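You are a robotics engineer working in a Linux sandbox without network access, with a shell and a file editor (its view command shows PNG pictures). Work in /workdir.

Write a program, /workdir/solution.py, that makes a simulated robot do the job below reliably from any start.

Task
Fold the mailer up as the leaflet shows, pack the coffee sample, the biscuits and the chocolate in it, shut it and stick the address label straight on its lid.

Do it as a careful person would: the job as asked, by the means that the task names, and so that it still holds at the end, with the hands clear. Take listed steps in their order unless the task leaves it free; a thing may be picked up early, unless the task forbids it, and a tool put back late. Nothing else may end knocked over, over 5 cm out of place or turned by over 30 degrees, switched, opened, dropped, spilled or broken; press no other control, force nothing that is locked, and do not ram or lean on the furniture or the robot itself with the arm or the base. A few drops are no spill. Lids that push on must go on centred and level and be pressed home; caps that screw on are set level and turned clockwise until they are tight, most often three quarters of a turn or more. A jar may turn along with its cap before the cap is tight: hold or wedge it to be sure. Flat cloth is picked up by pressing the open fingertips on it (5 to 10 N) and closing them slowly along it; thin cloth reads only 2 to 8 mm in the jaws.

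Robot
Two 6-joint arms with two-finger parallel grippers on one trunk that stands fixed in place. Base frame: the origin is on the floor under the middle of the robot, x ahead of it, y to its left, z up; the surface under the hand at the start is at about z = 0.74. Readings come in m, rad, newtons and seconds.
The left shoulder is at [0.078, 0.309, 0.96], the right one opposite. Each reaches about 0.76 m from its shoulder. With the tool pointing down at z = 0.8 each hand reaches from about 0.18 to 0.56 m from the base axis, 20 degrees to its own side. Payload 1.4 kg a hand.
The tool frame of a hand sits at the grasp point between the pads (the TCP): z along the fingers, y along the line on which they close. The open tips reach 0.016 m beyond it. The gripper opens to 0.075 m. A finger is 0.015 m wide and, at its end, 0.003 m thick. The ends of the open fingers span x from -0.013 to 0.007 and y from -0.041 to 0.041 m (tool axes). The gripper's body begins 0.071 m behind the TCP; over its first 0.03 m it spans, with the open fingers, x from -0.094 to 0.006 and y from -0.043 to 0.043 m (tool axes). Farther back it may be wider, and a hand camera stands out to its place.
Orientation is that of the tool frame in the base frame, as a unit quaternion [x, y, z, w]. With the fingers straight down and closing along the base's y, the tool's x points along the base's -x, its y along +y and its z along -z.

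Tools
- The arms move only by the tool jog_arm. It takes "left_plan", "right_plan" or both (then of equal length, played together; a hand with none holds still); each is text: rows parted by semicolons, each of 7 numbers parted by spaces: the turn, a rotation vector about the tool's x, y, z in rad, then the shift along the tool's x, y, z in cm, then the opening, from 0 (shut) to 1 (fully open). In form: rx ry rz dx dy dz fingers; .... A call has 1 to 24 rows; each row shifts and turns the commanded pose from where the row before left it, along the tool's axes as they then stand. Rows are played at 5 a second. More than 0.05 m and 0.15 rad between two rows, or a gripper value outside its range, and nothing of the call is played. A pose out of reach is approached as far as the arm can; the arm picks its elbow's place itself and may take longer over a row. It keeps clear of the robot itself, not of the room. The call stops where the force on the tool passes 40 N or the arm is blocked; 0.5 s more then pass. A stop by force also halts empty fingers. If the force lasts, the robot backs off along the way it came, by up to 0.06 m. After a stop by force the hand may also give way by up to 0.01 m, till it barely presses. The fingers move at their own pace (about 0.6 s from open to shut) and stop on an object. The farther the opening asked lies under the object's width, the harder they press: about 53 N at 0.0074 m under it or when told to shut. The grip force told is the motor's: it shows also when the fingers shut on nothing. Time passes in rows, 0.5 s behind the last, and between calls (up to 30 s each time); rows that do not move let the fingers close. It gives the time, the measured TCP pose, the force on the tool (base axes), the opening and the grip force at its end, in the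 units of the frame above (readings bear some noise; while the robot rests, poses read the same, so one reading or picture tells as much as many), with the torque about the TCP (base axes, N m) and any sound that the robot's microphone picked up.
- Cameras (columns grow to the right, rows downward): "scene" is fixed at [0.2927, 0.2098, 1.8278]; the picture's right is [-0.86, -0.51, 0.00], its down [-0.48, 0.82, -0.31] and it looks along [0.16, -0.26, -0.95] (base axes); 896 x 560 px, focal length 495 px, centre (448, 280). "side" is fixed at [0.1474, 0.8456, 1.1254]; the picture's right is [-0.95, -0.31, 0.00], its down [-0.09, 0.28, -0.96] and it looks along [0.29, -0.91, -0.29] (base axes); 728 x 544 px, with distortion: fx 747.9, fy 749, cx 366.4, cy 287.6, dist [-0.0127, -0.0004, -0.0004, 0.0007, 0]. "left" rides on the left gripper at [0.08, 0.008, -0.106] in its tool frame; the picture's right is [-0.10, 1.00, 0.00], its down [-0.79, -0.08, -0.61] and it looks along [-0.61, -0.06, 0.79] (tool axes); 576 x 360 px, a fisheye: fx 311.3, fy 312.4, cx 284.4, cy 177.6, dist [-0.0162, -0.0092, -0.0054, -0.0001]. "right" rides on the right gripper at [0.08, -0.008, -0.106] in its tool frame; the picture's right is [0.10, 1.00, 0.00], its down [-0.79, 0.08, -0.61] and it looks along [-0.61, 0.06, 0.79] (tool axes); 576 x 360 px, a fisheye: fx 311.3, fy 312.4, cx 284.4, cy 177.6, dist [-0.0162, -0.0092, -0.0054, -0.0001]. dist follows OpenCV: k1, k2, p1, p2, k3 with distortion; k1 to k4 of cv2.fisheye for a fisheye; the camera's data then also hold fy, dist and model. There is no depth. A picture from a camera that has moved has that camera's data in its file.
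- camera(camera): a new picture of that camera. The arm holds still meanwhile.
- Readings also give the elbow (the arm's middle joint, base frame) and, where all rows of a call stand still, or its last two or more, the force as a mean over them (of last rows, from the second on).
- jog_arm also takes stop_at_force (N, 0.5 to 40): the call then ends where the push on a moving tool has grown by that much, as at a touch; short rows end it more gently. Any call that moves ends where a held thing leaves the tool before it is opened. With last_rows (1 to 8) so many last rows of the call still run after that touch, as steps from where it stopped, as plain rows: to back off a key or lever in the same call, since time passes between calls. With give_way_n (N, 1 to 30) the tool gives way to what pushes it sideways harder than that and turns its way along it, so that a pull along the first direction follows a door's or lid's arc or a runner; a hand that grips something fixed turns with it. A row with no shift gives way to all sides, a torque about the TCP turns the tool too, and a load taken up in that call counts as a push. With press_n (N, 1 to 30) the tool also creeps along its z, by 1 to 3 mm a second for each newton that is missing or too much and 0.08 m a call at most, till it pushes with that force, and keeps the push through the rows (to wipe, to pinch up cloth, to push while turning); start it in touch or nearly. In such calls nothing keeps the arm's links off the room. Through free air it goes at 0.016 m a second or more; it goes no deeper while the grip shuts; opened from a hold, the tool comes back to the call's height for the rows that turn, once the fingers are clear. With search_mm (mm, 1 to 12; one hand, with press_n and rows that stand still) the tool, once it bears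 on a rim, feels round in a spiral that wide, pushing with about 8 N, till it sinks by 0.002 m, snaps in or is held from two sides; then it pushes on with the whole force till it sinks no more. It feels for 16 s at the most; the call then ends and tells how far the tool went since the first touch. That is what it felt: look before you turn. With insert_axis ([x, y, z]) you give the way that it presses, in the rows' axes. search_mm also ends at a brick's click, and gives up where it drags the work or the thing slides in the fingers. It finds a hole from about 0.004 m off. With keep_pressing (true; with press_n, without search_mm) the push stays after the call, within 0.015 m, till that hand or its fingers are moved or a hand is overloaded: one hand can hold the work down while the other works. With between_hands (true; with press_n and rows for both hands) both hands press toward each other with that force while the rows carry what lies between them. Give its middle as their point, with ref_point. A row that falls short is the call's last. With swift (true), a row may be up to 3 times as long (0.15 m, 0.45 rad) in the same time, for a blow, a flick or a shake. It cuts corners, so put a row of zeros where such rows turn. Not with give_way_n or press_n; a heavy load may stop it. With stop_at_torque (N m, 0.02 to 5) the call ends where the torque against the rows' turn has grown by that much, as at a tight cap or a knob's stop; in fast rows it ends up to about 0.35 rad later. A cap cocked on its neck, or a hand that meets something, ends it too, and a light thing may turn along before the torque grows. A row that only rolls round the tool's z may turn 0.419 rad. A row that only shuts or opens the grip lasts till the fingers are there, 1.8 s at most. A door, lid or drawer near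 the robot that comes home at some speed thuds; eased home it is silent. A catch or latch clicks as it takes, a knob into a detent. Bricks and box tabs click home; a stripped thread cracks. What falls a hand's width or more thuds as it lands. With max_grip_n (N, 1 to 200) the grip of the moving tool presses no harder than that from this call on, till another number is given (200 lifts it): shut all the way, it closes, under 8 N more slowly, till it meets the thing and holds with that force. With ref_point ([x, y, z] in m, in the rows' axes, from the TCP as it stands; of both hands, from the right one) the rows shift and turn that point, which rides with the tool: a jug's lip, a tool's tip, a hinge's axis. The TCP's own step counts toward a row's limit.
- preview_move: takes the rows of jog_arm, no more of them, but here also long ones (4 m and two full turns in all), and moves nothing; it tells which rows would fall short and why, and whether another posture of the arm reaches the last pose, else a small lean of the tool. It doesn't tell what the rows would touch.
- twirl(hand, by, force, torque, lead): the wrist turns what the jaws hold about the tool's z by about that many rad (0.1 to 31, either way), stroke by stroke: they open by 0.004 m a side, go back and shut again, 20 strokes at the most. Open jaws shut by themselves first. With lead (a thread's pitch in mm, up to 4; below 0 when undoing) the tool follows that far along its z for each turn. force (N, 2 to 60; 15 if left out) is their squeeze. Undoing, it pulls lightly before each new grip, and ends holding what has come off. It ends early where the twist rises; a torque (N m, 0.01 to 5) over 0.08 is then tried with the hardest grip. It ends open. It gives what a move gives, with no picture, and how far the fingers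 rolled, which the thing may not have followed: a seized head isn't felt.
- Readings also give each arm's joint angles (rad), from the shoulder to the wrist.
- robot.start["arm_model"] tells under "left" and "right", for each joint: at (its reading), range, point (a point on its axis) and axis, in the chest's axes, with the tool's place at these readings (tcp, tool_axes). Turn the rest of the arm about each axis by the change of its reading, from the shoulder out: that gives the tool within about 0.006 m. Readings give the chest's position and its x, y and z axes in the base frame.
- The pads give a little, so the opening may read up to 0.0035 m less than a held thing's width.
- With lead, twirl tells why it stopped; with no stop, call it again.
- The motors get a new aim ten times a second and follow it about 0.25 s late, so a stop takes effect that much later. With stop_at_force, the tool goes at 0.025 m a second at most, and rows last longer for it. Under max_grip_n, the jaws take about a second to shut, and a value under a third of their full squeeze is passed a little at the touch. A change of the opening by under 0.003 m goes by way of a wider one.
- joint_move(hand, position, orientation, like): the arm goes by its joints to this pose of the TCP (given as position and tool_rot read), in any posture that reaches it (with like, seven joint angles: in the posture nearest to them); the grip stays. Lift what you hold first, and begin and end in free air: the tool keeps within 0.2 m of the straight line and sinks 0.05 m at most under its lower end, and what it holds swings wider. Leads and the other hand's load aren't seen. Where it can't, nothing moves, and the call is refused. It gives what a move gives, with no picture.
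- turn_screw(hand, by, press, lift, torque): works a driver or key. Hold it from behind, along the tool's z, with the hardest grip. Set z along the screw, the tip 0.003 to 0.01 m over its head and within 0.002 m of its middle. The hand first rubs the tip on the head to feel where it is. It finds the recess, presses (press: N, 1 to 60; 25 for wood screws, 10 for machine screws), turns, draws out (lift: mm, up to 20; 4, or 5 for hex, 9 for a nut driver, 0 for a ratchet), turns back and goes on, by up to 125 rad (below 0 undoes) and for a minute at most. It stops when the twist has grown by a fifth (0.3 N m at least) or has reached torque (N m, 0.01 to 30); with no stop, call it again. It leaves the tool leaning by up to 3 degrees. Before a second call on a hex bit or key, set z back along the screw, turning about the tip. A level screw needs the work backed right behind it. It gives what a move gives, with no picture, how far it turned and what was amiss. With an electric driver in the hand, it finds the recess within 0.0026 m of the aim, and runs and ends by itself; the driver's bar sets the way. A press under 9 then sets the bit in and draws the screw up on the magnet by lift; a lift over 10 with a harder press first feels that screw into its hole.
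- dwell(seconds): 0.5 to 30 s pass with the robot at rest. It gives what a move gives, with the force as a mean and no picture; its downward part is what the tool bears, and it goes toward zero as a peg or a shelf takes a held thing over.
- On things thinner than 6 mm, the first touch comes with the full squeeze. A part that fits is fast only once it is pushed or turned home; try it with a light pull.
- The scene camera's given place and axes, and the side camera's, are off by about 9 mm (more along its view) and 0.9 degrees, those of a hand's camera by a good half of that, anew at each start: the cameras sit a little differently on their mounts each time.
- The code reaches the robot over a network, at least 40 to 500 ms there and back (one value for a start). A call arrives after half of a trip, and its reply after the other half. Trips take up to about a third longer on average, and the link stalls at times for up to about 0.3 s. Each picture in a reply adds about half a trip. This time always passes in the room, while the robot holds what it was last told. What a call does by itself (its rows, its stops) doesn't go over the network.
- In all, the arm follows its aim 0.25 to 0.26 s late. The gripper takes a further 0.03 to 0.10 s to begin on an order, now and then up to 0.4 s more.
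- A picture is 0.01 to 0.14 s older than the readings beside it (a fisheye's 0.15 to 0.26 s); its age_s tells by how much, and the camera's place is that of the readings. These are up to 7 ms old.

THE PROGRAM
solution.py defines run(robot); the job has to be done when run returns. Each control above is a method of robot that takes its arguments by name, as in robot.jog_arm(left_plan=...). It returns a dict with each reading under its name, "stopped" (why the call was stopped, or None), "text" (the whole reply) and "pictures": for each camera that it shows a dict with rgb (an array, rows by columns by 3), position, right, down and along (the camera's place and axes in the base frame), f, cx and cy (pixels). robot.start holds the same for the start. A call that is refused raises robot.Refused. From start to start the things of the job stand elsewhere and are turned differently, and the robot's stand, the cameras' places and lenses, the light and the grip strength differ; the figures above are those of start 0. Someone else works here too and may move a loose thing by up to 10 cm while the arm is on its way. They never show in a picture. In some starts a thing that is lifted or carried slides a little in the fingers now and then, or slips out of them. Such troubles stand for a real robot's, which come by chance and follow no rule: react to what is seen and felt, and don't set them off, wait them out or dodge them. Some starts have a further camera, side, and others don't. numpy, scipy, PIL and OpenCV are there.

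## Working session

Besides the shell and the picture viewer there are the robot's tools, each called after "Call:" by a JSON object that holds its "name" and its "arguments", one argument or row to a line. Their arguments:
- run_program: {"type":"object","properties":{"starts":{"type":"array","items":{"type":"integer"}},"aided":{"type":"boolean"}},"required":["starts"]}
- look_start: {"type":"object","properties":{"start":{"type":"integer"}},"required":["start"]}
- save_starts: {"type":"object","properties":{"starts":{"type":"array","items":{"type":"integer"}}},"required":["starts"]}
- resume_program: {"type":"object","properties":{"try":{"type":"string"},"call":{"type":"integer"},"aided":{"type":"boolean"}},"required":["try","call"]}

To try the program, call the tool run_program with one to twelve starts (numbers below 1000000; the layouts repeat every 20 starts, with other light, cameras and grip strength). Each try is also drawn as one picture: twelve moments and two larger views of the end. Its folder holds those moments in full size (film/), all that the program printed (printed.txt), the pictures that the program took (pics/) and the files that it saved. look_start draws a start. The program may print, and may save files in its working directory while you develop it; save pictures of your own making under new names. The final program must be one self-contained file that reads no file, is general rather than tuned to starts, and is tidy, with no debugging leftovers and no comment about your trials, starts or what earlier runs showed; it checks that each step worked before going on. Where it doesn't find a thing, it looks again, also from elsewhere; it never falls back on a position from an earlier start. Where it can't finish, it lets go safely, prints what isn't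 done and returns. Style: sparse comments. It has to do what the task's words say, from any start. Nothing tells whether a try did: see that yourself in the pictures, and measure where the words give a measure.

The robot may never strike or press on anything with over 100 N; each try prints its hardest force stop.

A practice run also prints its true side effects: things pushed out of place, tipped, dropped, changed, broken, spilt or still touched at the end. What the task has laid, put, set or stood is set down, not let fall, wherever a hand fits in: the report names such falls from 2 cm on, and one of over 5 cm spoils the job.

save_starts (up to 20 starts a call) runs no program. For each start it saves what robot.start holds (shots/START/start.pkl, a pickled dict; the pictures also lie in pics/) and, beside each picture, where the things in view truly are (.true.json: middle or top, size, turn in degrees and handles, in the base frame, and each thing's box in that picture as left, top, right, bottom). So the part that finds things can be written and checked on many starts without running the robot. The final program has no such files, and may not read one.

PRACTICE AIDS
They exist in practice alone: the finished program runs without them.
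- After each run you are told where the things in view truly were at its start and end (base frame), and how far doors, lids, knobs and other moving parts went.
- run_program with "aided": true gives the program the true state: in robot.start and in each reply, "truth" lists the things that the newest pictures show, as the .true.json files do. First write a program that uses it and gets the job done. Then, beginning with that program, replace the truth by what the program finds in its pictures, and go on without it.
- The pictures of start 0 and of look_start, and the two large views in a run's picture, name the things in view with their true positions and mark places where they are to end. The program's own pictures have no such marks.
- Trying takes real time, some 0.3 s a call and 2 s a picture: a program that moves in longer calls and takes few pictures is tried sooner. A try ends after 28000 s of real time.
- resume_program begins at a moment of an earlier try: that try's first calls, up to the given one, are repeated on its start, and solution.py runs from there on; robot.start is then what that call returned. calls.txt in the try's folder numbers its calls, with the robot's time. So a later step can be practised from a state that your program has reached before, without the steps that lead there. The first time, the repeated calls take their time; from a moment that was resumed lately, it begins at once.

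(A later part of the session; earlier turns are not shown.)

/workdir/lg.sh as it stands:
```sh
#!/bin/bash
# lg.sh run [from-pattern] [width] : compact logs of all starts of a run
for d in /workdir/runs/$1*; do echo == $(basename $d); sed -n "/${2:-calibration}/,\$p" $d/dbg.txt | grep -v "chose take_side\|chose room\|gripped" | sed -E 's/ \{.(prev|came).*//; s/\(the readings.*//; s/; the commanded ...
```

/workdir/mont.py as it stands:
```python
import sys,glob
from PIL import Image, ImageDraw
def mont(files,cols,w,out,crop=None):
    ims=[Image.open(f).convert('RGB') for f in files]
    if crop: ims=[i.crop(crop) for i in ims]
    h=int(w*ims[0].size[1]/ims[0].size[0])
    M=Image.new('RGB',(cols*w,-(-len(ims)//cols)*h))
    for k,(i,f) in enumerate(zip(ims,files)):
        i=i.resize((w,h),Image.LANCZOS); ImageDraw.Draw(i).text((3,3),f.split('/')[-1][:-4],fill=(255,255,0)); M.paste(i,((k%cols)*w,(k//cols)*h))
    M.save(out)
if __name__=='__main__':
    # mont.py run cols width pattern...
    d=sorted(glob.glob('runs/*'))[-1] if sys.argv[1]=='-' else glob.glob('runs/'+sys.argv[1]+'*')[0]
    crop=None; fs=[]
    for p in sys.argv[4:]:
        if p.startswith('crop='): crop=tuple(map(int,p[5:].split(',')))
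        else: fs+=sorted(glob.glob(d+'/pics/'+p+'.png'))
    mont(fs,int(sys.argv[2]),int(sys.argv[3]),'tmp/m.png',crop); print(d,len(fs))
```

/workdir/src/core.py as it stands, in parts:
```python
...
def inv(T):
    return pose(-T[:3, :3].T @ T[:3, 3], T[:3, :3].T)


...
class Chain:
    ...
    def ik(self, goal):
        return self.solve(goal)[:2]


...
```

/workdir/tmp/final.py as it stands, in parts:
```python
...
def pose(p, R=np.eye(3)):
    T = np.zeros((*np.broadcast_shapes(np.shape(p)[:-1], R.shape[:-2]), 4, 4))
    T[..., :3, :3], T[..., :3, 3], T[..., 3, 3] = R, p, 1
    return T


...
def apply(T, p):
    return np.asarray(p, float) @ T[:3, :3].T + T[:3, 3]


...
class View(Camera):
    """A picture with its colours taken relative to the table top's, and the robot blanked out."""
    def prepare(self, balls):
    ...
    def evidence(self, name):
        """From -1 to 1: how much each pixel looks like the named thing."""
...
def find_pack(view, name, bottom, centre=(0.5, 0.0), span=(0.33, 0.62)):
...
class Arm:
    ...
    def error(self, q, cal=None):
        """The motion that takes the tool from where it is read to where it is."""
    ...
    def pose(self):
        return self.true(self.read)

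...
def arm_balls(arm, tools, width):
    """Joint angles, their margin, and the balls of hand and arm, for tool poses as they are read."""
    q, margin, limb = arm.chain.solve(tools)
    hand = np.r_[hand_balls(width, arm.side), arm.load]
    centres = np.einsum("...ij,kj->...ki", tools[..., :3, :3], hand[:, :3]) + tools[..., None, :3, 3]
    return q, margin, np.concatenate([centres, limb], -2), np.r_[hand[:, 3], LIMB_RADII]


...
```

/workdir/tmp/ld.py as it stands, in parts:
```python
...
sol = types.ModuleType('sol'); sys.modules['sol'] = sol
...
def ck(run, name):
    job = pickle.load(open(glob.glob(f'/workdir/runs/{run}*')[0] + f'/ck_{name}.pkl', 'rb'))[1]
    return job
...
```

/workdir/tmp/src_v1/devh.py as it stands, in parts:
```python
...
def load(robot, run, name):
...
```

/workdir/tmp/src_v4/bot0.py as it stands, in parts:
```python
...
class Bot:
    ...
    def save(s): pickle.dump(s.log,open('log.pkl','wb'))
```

```bash
cd /workdir; grep -n "gripped" runs/084_start28/dbg.txt | tail -12; ls runs/084_start28/pics | awk -F_ '$1>=745 && $1<=830' | grep png | tr '\n' ' '; echo; ls runs/084_start22/pics | awk -F_ '$1>=690' | grep png | tr '\n' ' '; sed -n '/CHECKPOINT fold_side_right/,$p' runs/084_start22/dbg.txt | head -20 | cut -c1-200; cat src/see.py
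```

```text
65:[628]   gripped right 8.90
78:[742]   gripped left 8.90
83:[783]   gripped left 51.00
89:[811]   gripped left 50.20
94:[839]   gripped left 50.10
99:[868]   gripped left 49.80
104:[901]   gripped left 49.90
113:[939]   gripped left 49.70
118:[967]   gripped left 49.60
123:[997]   gripped left 49.60
128:[1024]   gripped left 49.80
133:[1046]   gripped left 49.70
749_scene.png 750_left.png 751_right.png 761_scene.png 762_left.png 763_right.png 764_scene.png 770_scene.png 771_left.png 795_scene.png 796_left.png 797_right.png 798_scene.png 799_scene.png 800_scene.png 801_scene.png 808_left.png 827_scene.png 828_left.png 829_right.png 830_scene.png 
716_scene.png 717_left.png 718_right.png 728_scene.png 729_left.png 730_right.png 731_scene.png 739_scene.png 740_left.png 761_scene.png 762_left.png 763_right.png 764_scene.png 765_scene.png 766_scene.png 767_scene.png 777_left.png 808_scene.png 809_left.png 810_scene.png 811_left.png 812_right.png 831_scene.png 832_left.png 833_right.png 834_scene.png 835_left.png 836_right.png 837_scene.png 838_left.png 839_right.png 840_scene.png 841_left.png 842_right.png [693] CHECKPOINT fold_side_right t=1060 real=2591 pics=117 {'prev': 364, 'jog_': 842, 'came': 264, 'dwel': 14} cpu 379
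[694]  chose pack 0 (0.345 -0.035 0) lack 1.4
[694]  chose take_side 0 left left (0.345 -0.035 0) lack 0.0
[703]  see (0.391 -0.033 -0) err [-0.3  0.4] 0.2 285/322 
[711]   gripped left 8.50
[726]  see (0.344 -0.036 -0) err [1.  0.1] 0.1 489/585 back=85/84 
[729]  chose stow 1 biscuits left False lack 1.6
[730]  chose stow 0 biscuits left False lack 1.4
[730]  chose room 1 15 lack 1.6
[758]   gripped left 49.90
[772]  see (0.291 -0.149 -37) err [-2.9 62.7] -66.9 21/289 Rtop=80/87 
[775]  see (0.290 -0.154 -38) err [-4.1 57.7] -67.5 24/362 back=99/84 lid=40/3 Rtop=80/87 WIDE
[775]  see (0.294 -0.154 -38) err [-0.2 57.5] -67.6 18/343 back=104/84 lid=41/3 Rtop=80/87 WIDE
[790] MISHAP the biscuits is not packed the mailer is not seen clearly
[796]  see (0.248 -0.127 29) err [-45.3  84.1] -0.2 245/938 Rtop=80/87 Rinner=99/92 
[799]  see (0.249 -0.135 32) err [-44.3  76.4] 2.6 157/469 lid=95/1 tuck=112/-0 Rtop=80/87 Rinner=99/92 WIDE
[799]  see (0.250 -0.135 32) err [-44.3  76.3] 2.8 160/469 lid=95/1 tuck=112/-0 Rtop=80/87 Rinner=99/92 WIDE
[799] STAGE FAILED the mailer is not seen clearly
[802]  see (0.250 -0.135 32) err [-44.2  76.5] 2.3 176/503 back=87 lid=94/1 front=90/91 tuck=113/-0 Lwing=-1 Rwing=8/-0 Rtop=80/87 Rinner=99/92 
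[805]  see (0.272 -0.172 29) err [-21.4  39.7] -0.1 194/486 lid=96/1 tuck=113/-0 Rwing=10/-0 Rtop=80/87 Rinner=99/92 WIDE


def on_table(x, y, yaw, height=HALF):
    return pose((x, y, TABLE + height), rz(yaw))


def heading(d):
    return np.degrees(np.arctan2(d[1], d[0]))


def rectangle(a, b):
    return np.array([(-a, -b), (a, -b), (a, b), (-a, b)]) / 2


def corners(size):
    return np.array([(*p, z * size[2] / 2) for z in (-1, 1) for p in rectangle(*size[:2])])


def sample(image, px):
    shape = px.shape[:-1]
    px = px.astype(np.float32).reshape(shape[0], -1, 2)
    out = cv2.remap(image, px[..., 0], px[..., 1], cv2.INTER_LINEAR, borderMode=cv2.BORDER_CONSTANT, borderValue=np.nan)
    return out.reshape(shape)


def grid(lo, hi, step, z):
    a, b = np.meshgrid(np.arange(lo[0], hi[0], step), np.arange(lo[1], hi[1], step), indexing="ij")
    return np.stack([a, b, 0 * a + z], -1)


def ramp(x, zero, one):
    return np.clip((x - zero) / (one - zero), -1, 1)


class View(Camera):
    """A picture with its colours taken relative to the table top's, and the robot blanked out."""

    def prepare(self, balls):
        f = cv2.GaussianBlur(self.rgb.astype(np.float32), (0, 0), 0.7) + 4
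        hidden = np.zeros(f.shape[:2], np.uint8)
        local = apply(inv(self.T), balls[:, :3])
        for p, r in zip(local, balls[:, 3]):
            far = np.linalg.norm(p)
            if p[2] > 0.3 * far and far > 1.5 * r:
                ring = p + r * np.array([rot(p, a) for a in range(0, 360, 45)]) @ unit(np.cross(p, (1, 0, 0)))
                cv2.fillConvexPoly(hidden, cv2.convexHull(self.pixels(ring).round().astype(np.int32)), 1)
        f[cv2.dilate(hidden, np.ones((7, 7), np.uint8)) > 0] = np.nan
        maps = np.log([f[..., 0] / f[..., 1], f[..., 1] / f[..., 2], f.mean(2)])
        table = np.array([sample(m, self.project(grid((0.2, -0.6), (0.75, 0.5), 0.01, TABLE))).ravel() for m in maps])
        table = table[:, np.isfinite(table[2])]
        wood = np.median(table[:, table[2] >= np.percentile(table[2], 30)], 1) if table.size else np.nanmedian(maps, (1, 2))
        self.red, self.yellow, self.light = maps - wood[:, None, None]
        dark = cv2.morphologyEx((self.light < -0.95).astype(np.uint8), cv2.MORPH_OPEN, np.ones((4, 4), np.uint8))
        self.brown = np.where(cv2.dilate(dark, np.ones((7, 7), np.uint8)) > 0, np.nan, self.red + self.yellow).astype(np.float32)

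    def evidence(self, name):
        """From -1 to 1: how much each pixel looks like the named thing."""
        red, yellow, light = self.red, self.yellow, self.light
        if name == "card":
            return ramp(self.brown, 0.13, 0.21)
        if name == "coffee sample":
            return ramp(red - yellow, 0.22, 0.45)
        if name == "biscuits":
            return ramp(np.maximum(red + 0.25, yellow + 0.19), 0, -0.13)
        if name == "chocolate":
            return np.minimum(ramp(yellow - 2.3 * np.abs(red), 0.06, 0.25), ramp(yellow, 0.2, 0.4))
        if name == "board":
            return np.where(np.abs(red) + np.abs(yellow) > 0.55, 0, ramp(red + yellow, -0.12, -0.2)) + 0 * red
        return np.minimum(ramp(red + yellow, -0.07, -0.15), ramp(light, *((-0.1, 0.1) if name == "label" else (-0.6, -0.4))))

    def match(self, image, faces, z, centre, span, yaws, step, rim=4):
        """The place and score of the best match of a shape, given as convex sets of points about the height z."""
        size = int(max(np.linalg.norm(face, axis=1).max() for face in faces) * 1.6 / step) + rim
        lo, hi = vec(*centre) - span - size * step, vec(*centre) + span + size * step
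        top = np.nan_to_num(sample(image.astype(np.float32), self.project(grid(lo, hi, step, z))))
        eye, best = self.T[:3, 3] - vec(*centre, z), (None, -np.inf)
        for yaw in yaws:
            mask = np.zeros((2 * size + 1,) * 2, np.uint8)
            for face in faces:
                p = face @ rz(yaw).T
                flat = eye[:2] + (p - eye)[:, :2] * eye[2] / np.maximum(eye[2] - p[:, 2:], 0.01)
                cv2.fillConvexPoly(mask, cv2.convexHull(np.round(flat[:, ::-1] / step + size).astype(np.int32)), 1)
            template = (2.0 * mask - cv2.dilate(mask, np.ones((2 * rim + 1,) * 2, np.uint8))).astype(np.float32)
            score = cv2.matchTemplate(top, template, cv2.TM_CCORR) / np.abs(template).sum()
            i, j = np.unravel_index(score.argmax(), score.shape)
            if score[i, j] > best[1]:
                best = pose((*(lo + step * vec(i + size, j + size)), z), rz(yaw)), score[i, j]
        return best


def find_steps(image, px, n, reach, signed=True, cap=0.3):
    """Where, within reach along n, the image falls most clearly; and by how much (nan where it is hidden)."""
    s = np.arange(-reach - 4, reach + 4.1, 0.5)
    profile = sample(image, px[:, None] + s[None, :, None] * n[:, None])
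    total, bad = np.nan_to_num(profile).cumsum(1), np.isnan(profile).cumsum(1)
    fall = (2 * total[:, 7:-8] - total[:, :-15] - total[:, 14:-1]) / 7
    fall = np.where(bad[:, 14:-1] > bad[:, :-15], -1, np.where(np.reshape(signed, (-1, 1)), fall, np.abs(fall)))
    at, rows = s[7:-8] + 0.25, np.arange(len(px))
    best = np.argmax(np.minimum(fall, cap) * (1 - 0.3 * (at / (reach + 1)) ** 2), 1)
    near = np.clip(best[:, None] + np.arange(-3, 4), 0, len(at) - 1)
    peak = np.maximum(fall[rows[:, None], near] - 0.7 * fall[rows, best][:, None], 0) + 1e-9
    shift = (peak * at[near]).sum(1) / peak.sum(1)
    return px + shift[:, None] * n, np.where(fall[:, len(at) // 2] == -1, np.nan, fall[rows, best])


def fit_edges(match, x, sigma, reaches):
    """Fits x so that predicted edges lie on seen ones; match(x, reach) gives the misses as a function of x.

    Returns x, its information matrix, and how many edge points agree of how many are in view."""
    prior, x, sigma = np.array(x, float), np.array(x, float), np.array(sigma, float)
    for reach in reaches:
        misses, seen = match(x, reach)
        r = misses(x)
        J = np.array([(misses(x + d) - r) * 100 for d in np.diag(sigma) / 100]).T
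        z = np.zeros(len(x))
        for scale in np.geomspace(reach, max(0.6, reach / 6), 6):
            w = 0.3 / (1 + ((r + J @ z) / scale) ** 2) ** 2 / max(1, reach / 6) ** 2
            H = (J * w[:, None]).T @ J
            z = -np.linalg.solve(H + np.eye(len(x)), J.T @ (w * r) + (x - prior) / sigma)
        x = x + z * sigma
    return x, H / np.outer(sigma, sigma), int((np.abs(misses(x)) < 1.5).sum()), seen


def fit_solid(view, image, frame, size, reaches, sigma, within):
    """The frame of a flat cuboid whose outline the image shows, and the share of the outline that agrees."""
    free = np.flatnonzero(sigma)

    def placed(x):
        return frame @ twist(np.eye(6)[free].T @ x)

    def match(x, reach):
        T, ends = placed(x), apply(within, corners(size))
        local = apply(inv(view.T) @ T, ends)
        flat = local @ Rot.align_vectors([UP], [local.mean(0)])[0].as_matrix().T
        ends = ends[cv2.convexHull((1000 * flat[:, :2] / flat[:, 2:]).astype(np.float32), returnPoints=False)[:, 0]]
        lines = [np.linspace(a, b, int(np.linalg.norm(b - a) / 0.003))[1:-1] for a, b in zip(ends, np.roll(ends, -1, 0))]
        points = np.concatenate([line[:-1] for line in lines])
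        px = view.project(apply(T, points))
        t = view.project(apply(T, np.concatenate([line[1:] for line in lines]))) - px
        n = np.c_[t[:, 1], -t[:, 0]] / np.linalg.norm(t, axis=1, keepdims=True)
        target, strength = find_steps(image.astype(np.float32), px, n, reach, cap=1.2)
        good = np.nan_to_num(strength) > 0.35
        return lambda x: dot(view.project(apply(placed(x), points)) - target, n)[good], np.isfinite(strength).sum()

    x, _, agree, seen = fit_edges(match, np.zeros(len(free)), np.array(sigma)[free], reaches)
    return placed(x), agree / max(seen, 40)


def spread(view, point, length):
    """A round kernel whose radius is a length at a point."""
    r = int(length * view.f[0] / np.linalg.norm(view.T[:3, 3] - point)) + 1
    return cv2.getStructuringElement(cv2.MORPH_ELLIPSE, (2 * r + 1,) * 2)


def find_solid(view, image, size, z, centre, span, yaws, sigma=(0.01, 0.01, 0, 0, 0, 0.15), within=np.eye(4)):
    """The frame of a cuboid with its middle at the height z, or None."""
    kernel = spread(view, (*centre, z), 0.004)
    filled = cv2.morphologyEx(np.nan_to_num(image), cv2.MORPH_CLOSE, kernel)
    frame, score = view.match(filled, [apply(within, corners(size))], z, centre, vec(*span), yaws, 0.004, rim=2)
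    if score < 0.35:
        return None
    frame, share = fit_solid(view, image, frame, size, np.maximum(len(kernel) * vec(1, 0.7, 0.4, 0.25), 2).round(), sigma, within)
    note("     solid", float(score), share) if VERBOSE or within[0, 0] < 1 else None
    return frame if share + score > 1.1 else None


def find_pack(view, name, bottom, centre=(0.5, 0.0), span=(0.33, 0.62)):
    colour, z = view.evidence(name), bottom + PACKS[name][2] / 2
    near = cv2.dilate((colour > 0.5).astype(np.uint8), spread(view, (*centre, z), 0.03))
    filled = np.zeros_like(near)
    for contour in cv2.findContours((colour > 0.5).astype(np.uint8), cv2.RETR_EXTERNAL, cv2.CHAIN_APPROX_SIMPLE)[0]:
        cv2.fillConvexPoly(filled, cv2.convexHull(contour), 1)
    patch = np.where(cv2.erode(filled, np.ones((3, 3), np.uint8)), view.evidence("pale"), view.evidence("label"))
    image = np.where(near, np.maximum(colour, patch), colour)
    return find_solid(view, image, PACKS[name], z, centre, span, range(0, 180, 6))


def find_label(view, centre=(0.5, 0.0), span=(0.22, 0.68)):
    """The label on its dark feeder, with its x from the free end to the far one."""
    z = TABLE + FEEDER[2]
    near = cv2.dilate((view.light < -0.7).astype(np.uint8), spread(view, (*centre, z), 0.035))
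    frame = find_solid(view, np.where(near, view.evidence("label"), -1), LABEL, z, centre, span, range(-75, 76, 5))
    if frame is not None:
        around = [(0.055 + 0.02 * k, 0.01 * j, 0) for k in range(2) for j in range(-4, 5)]
        around += [(0.01 * k, s * 0.043, 0) for k in range(5) for s in (-1, 1)]
        if np.mean(sample(view.light, view.project(apply(frame, around))) < -0.6) > 0.6:
            return frame


def find_leaflet(view):
    """The frame of the leaning sheet, found by its print and then by its pale edge."""
    frame = pose((0.65, 0, TABLE))
    kernel = spread(view, frame[:3, 3], 0.03)
    light, tint = np.nan_to_num(view.light), np.nan_to_num(view.red + view.yellow)
    ground = cv2.morphologyEx(light, cv2.MORPH_CLOSE, kernel)
    pale = -cv2.morphologyEx(cv2.medianBlur(tint, 5), cv2.MORPH_OPEN, kernel)
    ink = (ground - light > 0.3) & (pale > 0.08) & (np.abs(view.red - 0.7 * view.yellow) < 0.2)
    inked = cv2.morphologyEx(ink.astype(np.uint8), cv2.MORPH_CLOSE, kernel)
    image = (2.0 * inked - 1 + ramp(pale, 0.08, 0.14)) / 2
    for span in ((0.2, 0.45), (0.05, 0.05)):
        frame, score = view.match(image, [apply(LEANING, corners(LEAFLET))], TABLE, frame[:2, 3], vec(*span), range(-45, 46, 3), 0.005, rim=5)
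    frame, share = fit_solid(view, 8 * pale, frame, LEAFLET, (16, 10, 6, 4), (0.03, 0.03, 0, 0, 0, 0.15), LEANING)
    note("     leaflet", float(score), share) if VERBOSE else None
    return frame if score + share > 0.6 else None


def find_clutter(view):
    """Outlines of large coloured things on the table."""
    lo, step = vec(0.2, -0.8), 0.005
    top = sample(np.abs(view.red - 0.7 * view.yellow), view.project(grid(lo, (0.85, 0.8), step, TABLE + 0.02)))
    mask = cv2.morphologyEx((top > 0.3).astype(np.uint8), cv2.MORPH_OPEN, np.ones((9, 9), np.uint8))
    ways = np.array([rz(a)[:2, 0] for a in range(0, 360, 45)])
    for contour in cv2.findContours(mask, cv2.RETR_EXTERNAL, cv2.CHAIN_APPROX_SIMPLE)[0]:
        if cv2.contourArea(contour) * step ** 2 > 0.009:
            reach = (ways @ (lo + step * contour[:, 0, ::-1]).T).max(1) + 0.005
            yield np.array([np.linalg.solve(ways[[k - 1, k]], reach[[k - 1, k]]) for k in range(8)])
```

```bash
cd /workdir; python3 mont.py 084_start28 3 640 770_scene 771_left 795_scene; cp tmp/m.png tmp/m1.png; python3 mont.py 084_start22 3 640 767_scene 777_left 808_scene 809_left 831_scene 833_right; python3 - <<'E'
from PIL import Image
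a,b=Image.open('/workdir/tmp/m1.png'),Image.open('/workdir/tmp/m.png')
w=Image.new('RGB',(a.width,a.height+b.height)); w.paste(a,(0,0)); w.paste(b,(0,a.height)); w.save('/workdir/tmp/m.png')
E
sed -n '765,812p' runs/084_start22/calls.txt | tr '\n' ';'; grep -h "gripped left [45]" runs/08[24]*/dbg.txt | awk '{print $4}' | sort -n | tr '\n' ' '
```

```text
runs/084_start28 3
runs/084_start22 6
765 1163.4 s preview_move;766 1165.7 s jog_arm;767 1166.7 s jog_arm;768 1166.9 s preview_move;769 1167.8 s jog_arm;770 1168.8 s jog_arm;771 1169.0 s camera;772 1169.6 s camera;773 1171.3 s camera;774 1171.8 s camera;775 1172.3 s camera;776 1201.0 s preview_move;777 1206.5 s jog_arm;778 1206.8 s preview_move;779 1211.9 s jog_arm;780 1212.9 s jog_arm;781 1213.1 s preview_move;782 1214.1 s jog_arm;783 1215.0 s jog_arm;784 1215.3 s preview_move;785 1216.8 s jog_arm;786 1217.8 s jog_arm;787 1218.0 s preview_move;788 1219.0 s jog_arm;789 1220.0 s jog_arm;790 1221.0 s jog_arm;791 1222.2 s jog_arm;792 1223.5 s preview_move;793 1227.7 s jog_arm;794 1227.9 s camera;795 1228.4 s camera;796 1228.9 s camera;797 1231.0 s camera;798 1231.5 s camera;799 1231.9 s camera;800 1256.2 s camera;801 1256.7 s camera;802 1257.2 s camera;803 1268.8 s camera;804 1269.2 s camera;805 1269.7 s camera;43.70 43.70 43.80 43.80 43.90 44.00 44.00 44.00 44.10 44.20 44.20 44.20 44.20 44.30 45.10 45.30 49.30 49.60 49.60 49.60 49.70 49.70 49.70 49.80 49.80 49.80 49.80 49.80 49.80 49.80 49.80 49.90 49.90 49.90 50.00 50.00 50.10 50.10 50.10 50.10 50.20 50.20 51.00 51.70 51.80 52.30 52.50 52.80 52.90 53.10 53.20 53.30 53.30 53.30 53.30 53.50 53.50 53.70 54.00 
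```

View /workdir/tmp/m.png

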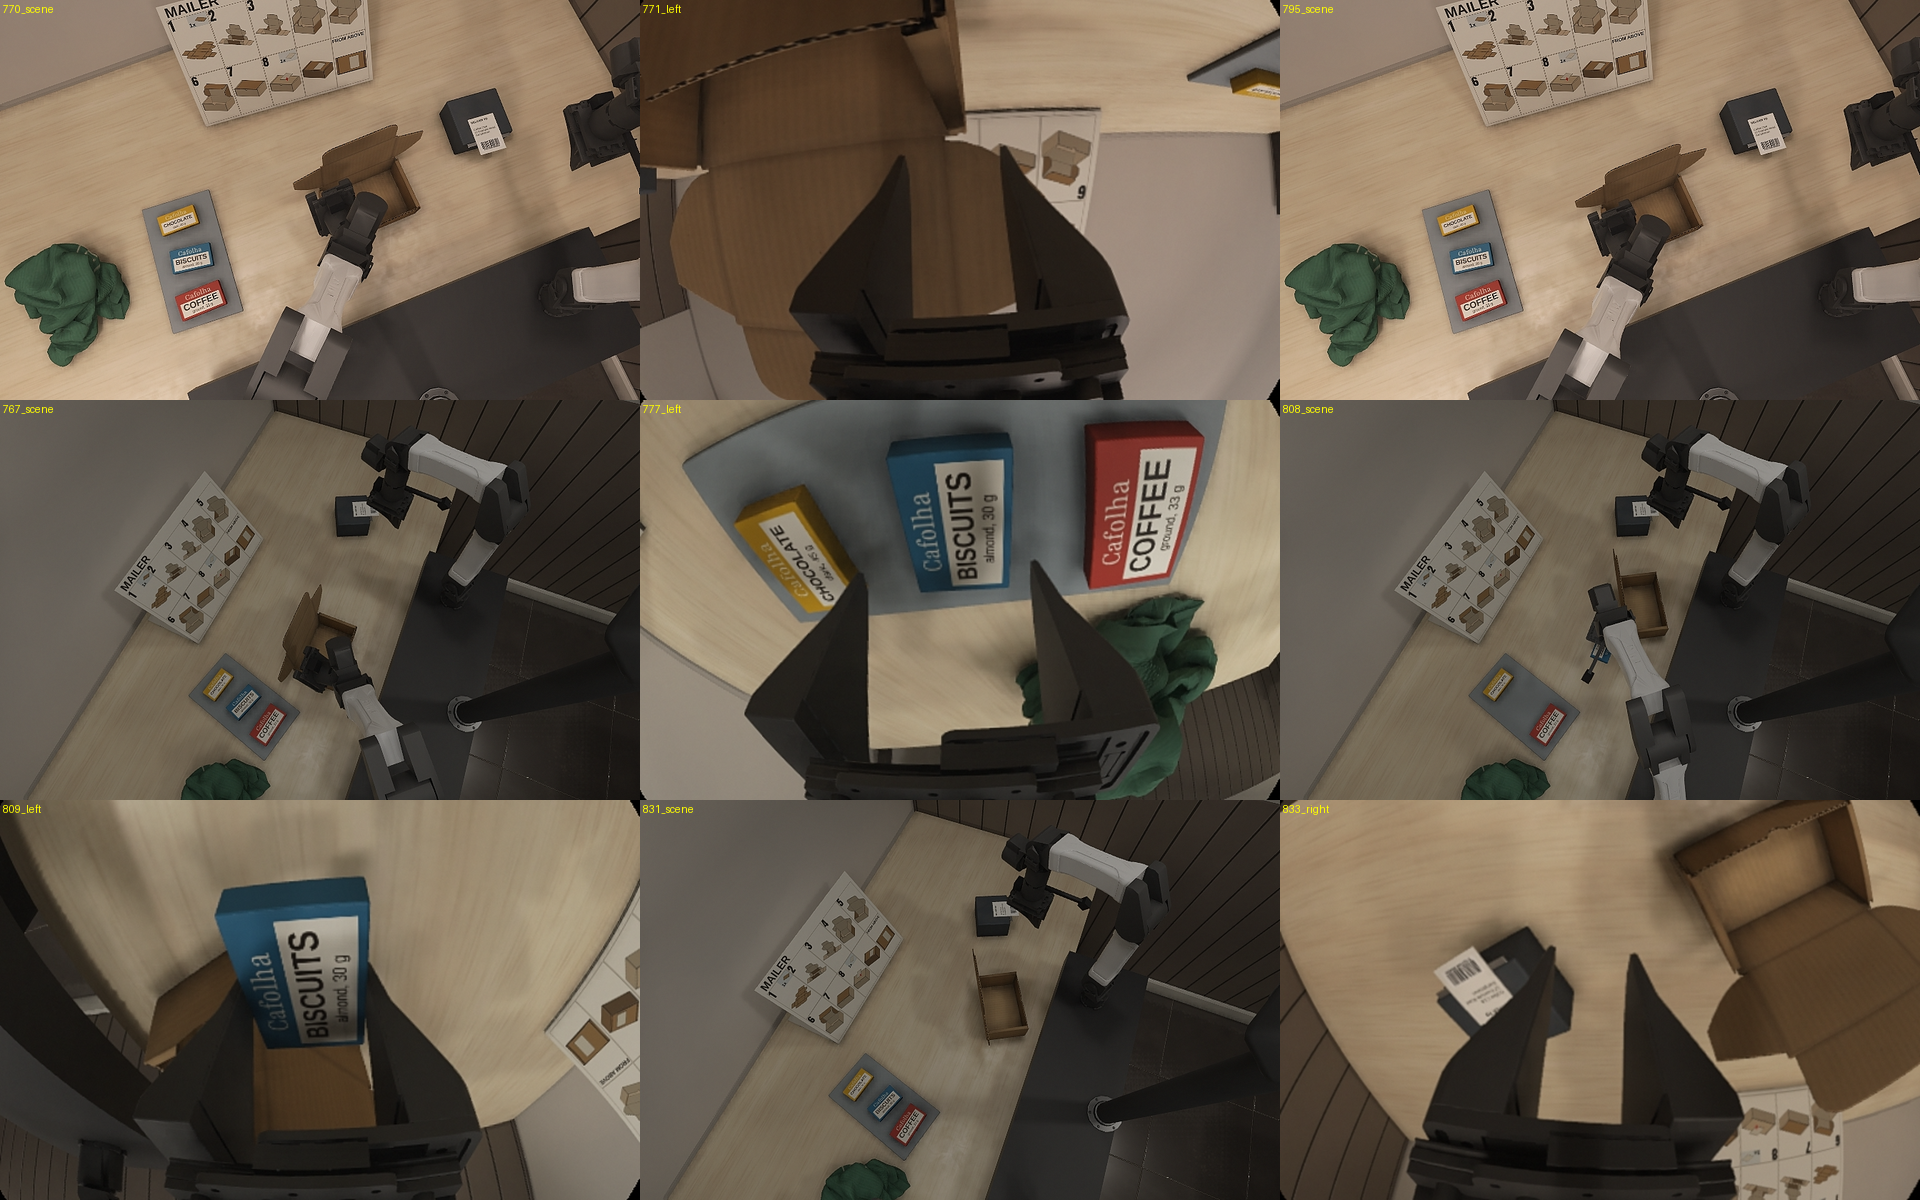

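```bash
cd /workdir; for s in 39 31 38; do ./lg.sh 084_start$s "chose pack" 170 | sed '/chose close/q' | grep -v "see (" ; done; cat src/label.py
```

```text
== 084_start39
[683] chose pack 0 (0.345 -0.035 0) lack 1.1
[730] chose stow 0 coffee sample left False lack 1.5
[731] chose stow 0 coffee sample left False lack 1.5
[797] laid l tip [-1.7 2.4 10.] miss [-1.7 2.4 3.2] w 52.8 f [1. -3. 14.]
[798] STOPPED stopped in row 1 (left hand): the force on the tool passed its limit at 40 N
[798] MISHAP the coffee sample is not packed a move ended early: stopped in row 1 (left hand): the force on the tool passed its limit at 40 N
[809] chose stow 0 biscuits left False lack 0.0
[810] chose stow 0 biscuits left False lack 0.0
[856] laid l tip [-0.9 1.1 22.8] miss [-0.9 1.1 0.8] w 49.7 f [1. -2. 8.]
[870] chose stow 1 chocolate left True lack 0.2
[871] chose stow 2 chocolate left True lack 0.4
[957] laid l tip [-0.3 0.8 38.3] miss [-0.3 0.8 0.3] w 44.0 f [-1. 1. 7.]
[970] CHECKPOINT pack t=1349 real=3176 pics=166
[971] chose close 1 (0.360 -0.040 0) lack 0.2
== 084_start31
[658] chose pack 0 (0.345 -0.035 0) lack 1.1
[697] chose stow 0 coffee sample left False lack 0.0
[698] chose stow 0 coffee sample left False lack 0.0
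[758] laid l tip [-1.7 0.6 6.] miss [-1.7 0.6 -0.8] w 54.0 f [-2. 0. 4.]
[773] chose stow 0 biscuits left False lack 1.1
[774] chose stow 0 biscuits left False lack 1.1
[784] MISHAP the biscuits is not packed the biscuits is not to be seen
[790] chose stow 0 biscuits left False lack 1.1
[801] MISHAP the biscuits is not packed the biscuits is not to be seen
[807] chose stow 0 biscuits left False lack 1.1
[818] MISHAP the biscuits is not packed the biscuits is not to be seen
[824] chose stow 0 biscuits left False lack 1.1
[836] MISHAP the biscuits is not packed the biscuits is not to be seen
[842] chose stow 0 biscuits left False lack 1.1
[852] MISHAP the biscuits is not packed the biscuits is not to be seen
[857] STAGE FAILED the biscuits is not packed (the biscuits is not to be seen)
[860] chose pack 0 (0.341 -0.038 -0) lack 4.1
[862] chose stow 0 biscuits left False lack 4.1
[863] chose stow 0 biscuits left False lack 4.1
[863] plan approach approach_pack left lack 3.0 reach choice 1
[872] plan approach approach_pack left lack 7.2 reach choice 1
[872] MISHAP the biscuits is not packed the left hand has no room (reach)
[878] chose stow 2 biscuits left True lack 4.5
[949] plan stow perform left lack 4.1 front choice 0
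[962] plan stow perform left lack 4.1 front choice 0
[979] laid l tip [1.2 -0.9 22.1] miss [1.2 -0.9 0.1] w 49.9 f [6. -6. 2.]
[993] chose stow 1 chocolate left True lack 2.8
[994] chose stow 2 chocolate left True lack 3.0
[1009] board dragged [-33.2 -4.3 0.]
[1025] board dragged [-2.1 -0.4 0.]
[1086] plan stow perform left lack 2.6 front choice 0
[1098] plan stow perform left lack 2.6 front choice 0
[1113] laid l tip [-1.2 0.9 38.9] miss [-1.2 0.9 -0.9] w 44.2 f [2. -4. 2.]
[1126] CHECKPOINT pack t=1411 real=3485 pics=215
[1142] board dragged [40.6 5.4 0.]
[1146] chose close 0 (0.340 -0.038 -1) lack 0.0
== 084_start38
[691] chose pack 0 (0.345 -0.035 0) lack 0.0
[732] chose stow 2 chocolate left False lack 0.4
[733] chose stow 0 chocolate left False lack 0.0
[745] MISHAP the chocolate is not packed the chocolate is not to be seen
[751] chose stow 0 chocolate left False lack 0.0
[762] MISHAP the chocolate is not packed the chocolate is not to be seen
[768] chose stow 0 chocolate left False lack 0.0
[822] laid l tip [-3.5 2.2 10.7] miss [-3.5 2.2 3.9] w 43.7 f [0. -2. 15.]
[837] chose stow 2 biscuits left True lack 0.5
[838] chose stow 2 biscuits left True lack 0.5
[929] laid l tip [-1.7 2.8 25.3] miss [-1.7 2.8 4.3] w 49.8 f [-4. 3. 10.]
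[943] chose stow 1 coffee sample left True lack 0.2
[944] chose stow 2 coffee sample left True lack 0.4
[956] board dragged [-55.9 7.4 0.]
[969] MISHAP the coffee sample is not packed the coffee sample is not to be seen
[975] chose stow 2 coffee sample left True lack 0.4
[987] MISHAP the coffee sample is not packed the coffee sample is not to be seen
[993] chose stow 2 coffee sample left True lack 0.4
[1004] MISHAP the coffee sample is not packed the coffee sample is not to be seen
[1010] chose stow 2 coffee sample left True lack 0.4
[1051] MISHAP the coffee sample is not packed the coffee sample is not to be seen
[1057] chose stow 0 coffee sample left False lack 0.0
[1115] laid l tip [-2.5 2. 44.6] miss [-2.5 2. 7.6] w 53.3 f [-2. 0. 12.]
[1121] STAGE FAILED the coffee sample is not packed (the coffee sample is not to be seen)
[1126] chose pack 0 (0.341 -0.034 -1) lack 0.0
[1127] chose stow 2 coffee sample right False lack 3.4
[1131] CHECKPOINT pack t=1229 real=2922 pics=208
[1146] board dragged [58.6 -8.1 0.]
[1150] chose close 0 (0.341 -0.034 -1) lack 0.0


class Job(Closing):
    def lid_top(self):
        """The frame in the middle of the shut lid, on its face."""
        return self.frame @ fold(self.angles)[NAMES.index("lid")] @ pose((0.187, 0, -HALF), rot((0, 1, 0), 180))

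    def label_touch(self, frame, held, rise, angle, back=0.0, width=0.0, without=("lid", "feeder")):
        """The pinch on the label's near end, with the label bent up from its far edge by an angle."""
        turn, shift = held
        length = LABEL[0] - 0.016
        at = vec(LABEL[0] / 2 - back, 0, rise) + length * vec(-np.cos(np.radians(angle)), 0, np.sin(np.radians(angle)))
        return self.touch_at(frame, at + shift, turn, width=width, without=without)

    def stick_label(self, place, hand):
        def fetch():
            if self.rig.robot:
                self.seek(self.see_label, "the label", self.label)
            hands = sorted(HANDS, key=lambda hand: -SIDES[hand] * self.label[1, 3])
            ways = ((hand, lean, skew, web) for hand in hands for skew in (0, -12, 12, -24, 24) for lean in (52, 60, 45) for web in (90, -90))
            self.peel_label(*self.choose(lambda job, *way: (job.peel_label(*way), job.lay_label()), ways))

        def transfer():
            if self.pinched is None:
                fetch()
            self.lay_label()

        if self.pinched is None:
            self.square_up(place, hand)
        self.until(lambda: self.labelled, transfer, "the label is not on the lid", ["shut"], tries=5)
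        self.perform(Job.smooth_label, zip(HANDS))
        self.observe("shut")

    def laying(self, held, slope):
        stages = (slope, 0.05), (slope, 0.012), (slope, 0.003), (15, 0), (8, 0)
        path = [self.label_touch(self.lid_top(), held, rise, angle) for angle, rise in stages]
        return [path + [replace(path[-1], at=path[-1].at - back * path[-1].turn[:, 2], width=0.008) for back in (0, 0.05)]]

    def peel_label(self, hand, lean, skew, web):
        rig, arm, held = self.rig, self.rig.arms[hand], (tool(skew + web, lean, skew), 0 * UP)

        def taking():
            path = [self.label_touch(self.label, held, 0, 0, back, 0.022, ("feeder",) * (back == 0)) for back in (0.04, 0)]
            return [path + [self.label_touch(self.label, held, rise, angle) for angle, rise in ((12, 0), (25, 0), (40, 0.002), (45, 0.03))]]

        def look():
            before = self.label
            if rig.robot and not any(self.see_label(rig.look(eye), centre=before[:2, 3], span=(0.13, 0.13)) for eye in (arm, None)):
                raise Failed("the label is not to be seen")
            return distance(before, self.label)

        self.plan(arm, self.laying(held, 90 - lean))
        steps = self.approach(arm, taking, look, limit=0.01)
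        rig.move({arm: steps[0]}, speed=0.05, settle=True)
        st(arm, self.label, "label")
        rig.set_width(arm, 0)
        self.pinched = arm, held, 90 - lean
        rig.move({arm: steps[1:]}, speed=0.03)

    def lay_label(self):
        """Lines the label up over the lid by sight and lays it on, far end first; the other hand pins it for the release."""
        rig, (arm, held, slope) = self.rig, self.pinched
        other = rig.other(arm)

        def pinning():
            for lean, toward in ((20, 60), (30, 75), (40, 75)):
                turn = tool(-other.side * toward, lean)
                yield [self.touch_at(self.lid_top(), (0.026, 0, z), turn, give=(10, 15, 25), without=("lid",) * (z < 0.01)) for z in (0.065, 0.005)]

        start = self.plan(arm, self.laying(held, slope))[0]
        label = np.array([(*held[0].T @ rot((0, 1, 0), slope) @ vec(x, y, 0) + TIP, 0.008) for x in (0.03, 0.065) for y in (-0.025, 0.025)])
        with arm.carrying(label):
            self.park(other)
            self.go(arm, start, ahead=None)
        self.observe()
        steps = self.plan(arm, self.laying(self.line_up(arm, held, slope), slope), limit=0.012)
        above, down = self.plan(other, pinning(), steps, limit=0.012)
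        with arm.carrying(label):
            self.go(other, above, ahead=None)
        rig.move({arm: steps[1:5]}, speed=0.02, settle=True)
        self.labelled = True
        try:
            self.press(other, down, self.lid_top()[2, 3], 5)
        finally:
            rig.move({arm: steps[5:]}, speed=0.025)
        self.let_go(other)

    def line_up(self, arm, held, slope):
        """Holds the label just over its place and corrects the hand by what is seen from above."""
        top = self.lid_top()
        aim = top @ pose((LABEL[0] / 2, 0, 0.012), rot((0, 1, 0), slope)) @ pose((-LABEL[0] / 2, 0, 0))
        for _ in range(3):
            self.rig.move({arm: self.plan(arm, self.laying(held, slope), limit=0.012)[1]}, speed=0.04, settle=True)
            if self.rig.robot is None:
                break
            view = self.rig.look()
            seen = self.see_held_label(view, aim)
            if seen is None and self.see_label(view):
                self.pinched = None
                raise Failed("the label stayed on its feeder")
            if seen is None or distance(seen, aim) < 0.003:
                break
            better = inv(top) @ aim @ inv(seen) @ arm.goal
            nominal = apply(inv(top), self.label_touch(top, (held[0], 0 * UP), 0.012, slope).at)
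            held = better[:3, :3], apply(better, TIP) - nominal
        return held

    def see_held_label(self, view, aim):
        """The label's frame while it hangs in the fingers over the lid; its tilts are taken as planned."""
        top = self.lid_top()
        tilt = pose(0 * UP, (inv(top) @ aim)[:3, :3])
        frame = find_solid(view, view.evidence("pale"), LABEL, aim[2, 3], aim[:2, 3], (0.03, 0.03), heading(top[:3, 0]) + np.arange(-24, 25, 4),
                           (0.01, 0.01, 0, 0.03, 0.07, 0.15), tilt)
        if frame is not None:
            seen = inv(top) @ frame @ tilt
            far, turn = apply(seen, (LABEL[0] / 2, 0, 0)), heading(seen[:3, 1]) - 90
            note("   held label far", (far - (LABEL[0] / 2, 0, 0.012)) * 1e3, "turn", turn, "true", Link.truth.get("address label"), Link.truth.get("mailer", {}).get("yaw"))
            return top @ pose((*far[:2], 0.012), rz(turn * (abs(turn) > 1.5))) @ tilt @ pose((-LABEL[0] / 2, 0, 0))

    def check_label(self):
        view, top = self.rig.look(), self.lid_top()
        frame = find_solid(view, view.evidence("pale"), LABEL, top[2, 3], top[:2, 3], (0.04, 0.05), heading(top[:3, 0]) + np.arange(-30, 31, 5))
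        note("   label on lid", None if frame is None else ((inv(top) @ frame)[:2, 3] * 1e3, heading((inv(top) @ frame)[:3, 0])))
        if frame is None or abs(heading((inv(top) @ frame)[:3, 0])) > 5:
            print("The label could not be seen to lie straight on the lid.")

    def smooth_label(self, hand):
        """Strokes the label down all over while the other hand holds the mailer."""
        arm = self.rig.arms[hand]
        other, s = self.rig.other(arm), arm.side

        def strokes(lean):
            path = [(0.035, 0, 0.03, 0)]
            for k, u in enumerate(np.linspace(0.035, -0.035, 6)):
                v = 0.031 * (-1) ** k
                path += [(u, 0, 0.004, 0)] * (k == 0) + [(u, 0, 0, 4)] * (k == 0) + [(u, v, 0, 4), (u, -v, 0, 4)]
            path.append((*path[-1][:2], 0.03, 0))
            turn = rot((1, 0, 0), -s * 15) @ tool(0, lean)
            return [self.touch_at(self.lid_top(), at, turn, push=-force * UP, without=("lid",)) for *at, force in path]

        def holding(u, lean):
            turn = tool(s * 75, lean)
            return [self.touch_at(self.lid_top(), (u, -s * 0.068, z), turn, give=(10, 15, 25), without=("lid",) * (z < 0.01)) for z in (0.03, 0.005)]

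        steps = self.plan(arm, map(strokes, (5, 12, 20)), [])
        above, down = self.plan(other, (holding(u, lean) for lean in (30, 40) for u in (0, 0.02, -0.02)), steps)
        self.go(arm, steps[0], ahead=steps)
        self.go(other, above, ahead=None)
        self.press(other, down, self.lid_top()[2, 3], 12)
        self.rig.move({arm: steps[1:]}, speed=0.04)
        self.clear()

    def attempt(self, task, options):
        """Performs a stage of the job; after a failure once more, from a fresh look at everything."""
        try:
            self.survey([self.rig.look()])
            self.perform(task, options())
        except Failed as e:
            note("STAGE FAILED", e)
            self.clear()
            self.observe(*self.loose_parts())
            self.survey(self.views)
            self.perform(task, options())

    def fold_up(self):
        self.attempt(Job.fold_back_ear, lambda: ((hand, side) for hand, side in (HANDS[:1] * 2, HANDS[1:] * 2, HANDS[::-1], HANDS)))
        self.attempt(Job.fold_back, lambda: zip(self.places(0.345, -0.03, 0)))
        self.attempt(Job.fold_front, lambda: itertools.product(self.places(0.375, -0.035, 0), HANDS[::-1]))
        while len(self.locked) < 2:
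            self.attempt(Job.fold_side, lambda: ((T, side) for T in self.places(0.365 + 0.025 * len(self.locked), -0.035, 0, 60) for side in HANDS if side not in self.locked))

    def fill(self):
        self.attempt(Job.pack, lambda: zip(self.places(0.345, -0.035, 0)))
        self.return_board()

    def shut_and_label(self):
        self.attempt(Job.close, lambda: zip(self.places(0.36, -0.04, 0)))
        self.attempt(Job.stick_label, lambda: itertools.product(self.places(0.375, -0.035, 0), HANDS))
        self.attempt(Job.square_up, lambda: itertools.product([self.frame], HANDS))
        self.inspect_lid()
        if not self.shut:
            raise Failed("the lid has come open")
        if self.rig.robot:
            self.check_label()

    def left_to_do(self):
        todo = ["fold the mailer up"] * (len(self.locked) < 2) + [f"pack the {name}" for name in PACKS if name not in self.stowed]
        todo += ["put the board back"] * bool(np.linalg.norm(self.board_shift) > 0.04)
        return todo + ["shut the lid"] * (not self.shut) + ["stick the label on"] * (not self.labelled)


def run(robot):
    rig = Rig(robot)
    try:
        job = Job(rig, calibrate(rig))
    except Failed as e:
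        print(f"Nothing is done: {e}.")
        return
    try:
        job.survey([rig.look(eye) for eye in (None, *rig.arms.values())])
        job.fold_up()
        job.fill()
        job.shut_and_label()
    except Failed as e:
        print(f"Stopped, since {e}.")
        try:
            job.clear()
        except Failed:
            print("The hands could not be taken clear.")
    if job.left_to_do():
        print(f"Not done: {', '.join(job.left_to_do())}.")
```

```bash
cd /workdir; cat tmp/pk.py; ls runs/084_start31/pics | awk -F_ '$1>=770 && $1<=830' | grep png | tr '\n' ' '; echo; ls runs/084_start38/pics | awk -F_ '($1>=735 && $1<=800) || ($1>=960 && $1<=1040)' | grep png | tr '\n' ' '; grep -n "camera" runs/084_start31/calls.txt | awk '{print $1}' | cut -d: -f2 | awk '$1>765 && $1<800' | tr '\n' ' '; cat runs/084_start31/pics/$(ls runs/084_start31/pics | grep left.json | tail -1)
```

```text
from ld import *
import json
bad=0
for n in list(range(20))+[22,31,38]:
    S = pickle.load(open(f'/workdir/shots/{n}/start.pkl','rb'))
    T={}
    for f in glob.glob(f'/workdir/shots/{n}/pics/*.true.json'):
        j=json.load(open(f))
        for t in (j if isinstance(j,list) else j.get('things',j)): T[t['name']]=t
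    v=View(S['pictures']['scene']); v.hand=None; v.prepare(np.zeros((0,4)))
    out=[]
    for name in PACKS:
        F=find_pack(v,name,.748)
        out.append('%s %s'%(name[:4], 'NONE' if F is None else '%s %.0f'%((F[:2,3]-T[name]['centre'][:2])*1e3, (heading(F[:3,0])-T[name]['yaw']+90)%180-90)))
    print(n,*out,sep=' | ')
779_scene.png 780_left.png 801_scene.png 802_left.png 803_right.png 804_scene.png 807_scene.png 808_scene.png 809_left.png 810_right.png 811_scene.png 812_scene.png 813_scene.png 822_left.png 823_scene.png 826_scene.png 827_left.png 828_right.png 829_scene.png 
1004_left.png 1005_scene.png 1008_scene.png 1009_left.png 1010_right.png 1011_scene.png 1022_left.png 1023_scene.png 1026_scene.png 1027_left.png 1028_right.png 1029_scene.png 1039_left.png 1040_scene.png 735_scene.png 736_left.png 762_scene.png 763_left.png 764_right.png 765_scene.png 766_scene.png 767_scene.png 768_scene.png 779_left.png 780_scene.png 783_scene.png 784_left.png 785_right.png 786_scene.png 796_left.png 797_scene.png 800_scene.png 969_scene.png 970_left.png 971_right.png 972_scene.png 975_scene.png 976_scene.png 977_left.png 978_right.png 979_scene.png 980_scene.png 981_scene.png 992_scene.png 993_scene.png 768 769 770 771 772 773 774 783 784 787 788 789 790 {"position": [0.5116, 0.336, 0.9113], "right": [-0.9796, 0.1996, -0.0244], "down": [0.1494, 0.8036, 0.5761], "along": [0.1346, 0.5607, -0.817], "f": 311.3, "cx": 284.4, "cy": 177.6, "fy": 312.4, "dist": [-0.0162, -0.0092, -0.0054, -0.0001], "model": "fisheye", "age_s": 0.186}
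```

```bash
cd /workdir; cat > tmp/pk2.py <<'E'
from ld import *
import json
from PIL import Image
def view(run,name):
    d=glob.glob(f'/workdir/runs/{run}*')[0]
    j=json.load(open(f'{d}/pics/{name}.json')); j['rgb']=np.array(Image.open(f'{d}/pics/{name}.png').convert('RGB'))
    return View(j)
def placed(job,v,hand):
    v.told,v.hand=v.T,hand; arm=job.rig.arms[hand]
    s=arm.side
    R=np.array([[-0.10*s,1,0],[-0.79,-0.08*s,-0.61],[-0.61,-0.06*s,0.79]]).T
    C=pose((0.08,0.008*s,-0.106),Rot.from_matrix(R).as_matrix())
    v.tool=v.T@inv(C); v.q=arm.chain.ik(v.tool)[0]; v.T=job.rig.placed(v)
    _,_,c,r=arm_balls(arm,v.tool,0.07); v.prepare(np.c_[apply(arm.error(v.q),c),r]); return v
if __name__=='__main__':
    sol.VERBOSE=True; rows=[]
    for run,pic,name in (('084_start31','822_left','biscuits'),('084_start38','779_left','chocolate'),('084_start38','1004_left','coffee sample'),('084_start38','1022_left','coffee sample')):
        job=ck(run,'cal'); v=placed(job,view(run,pic),'left')
        c=apply(v.tool,(0,0,0.04))[:2]
        F=find_pack(v,name,.748,c,(0.13,0.13)); print(run,name,None if F is None else F[:3,3]*1e3)
        g=lambda e: np.repeat(((np.nan_to_num(e)+1)*127).astype(np.uint8)[...,None],3,2)
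        rows.append(np.hstack([v.rgb,g(v.evidence(name)),g(v.evidence('pale'))]))
    Image.fromarray(np.vstack(rows)).save('m.png')
E
cd tmp; python3 pk2.py
```

```text
084_start31 biscuits None
     solid 0.53 0.50
084_start38 chocolate None
     solid 0.55 0.45
084_start38 coffee sample None
     solid 0.59 0.46
084_start38 coffee sample None
```

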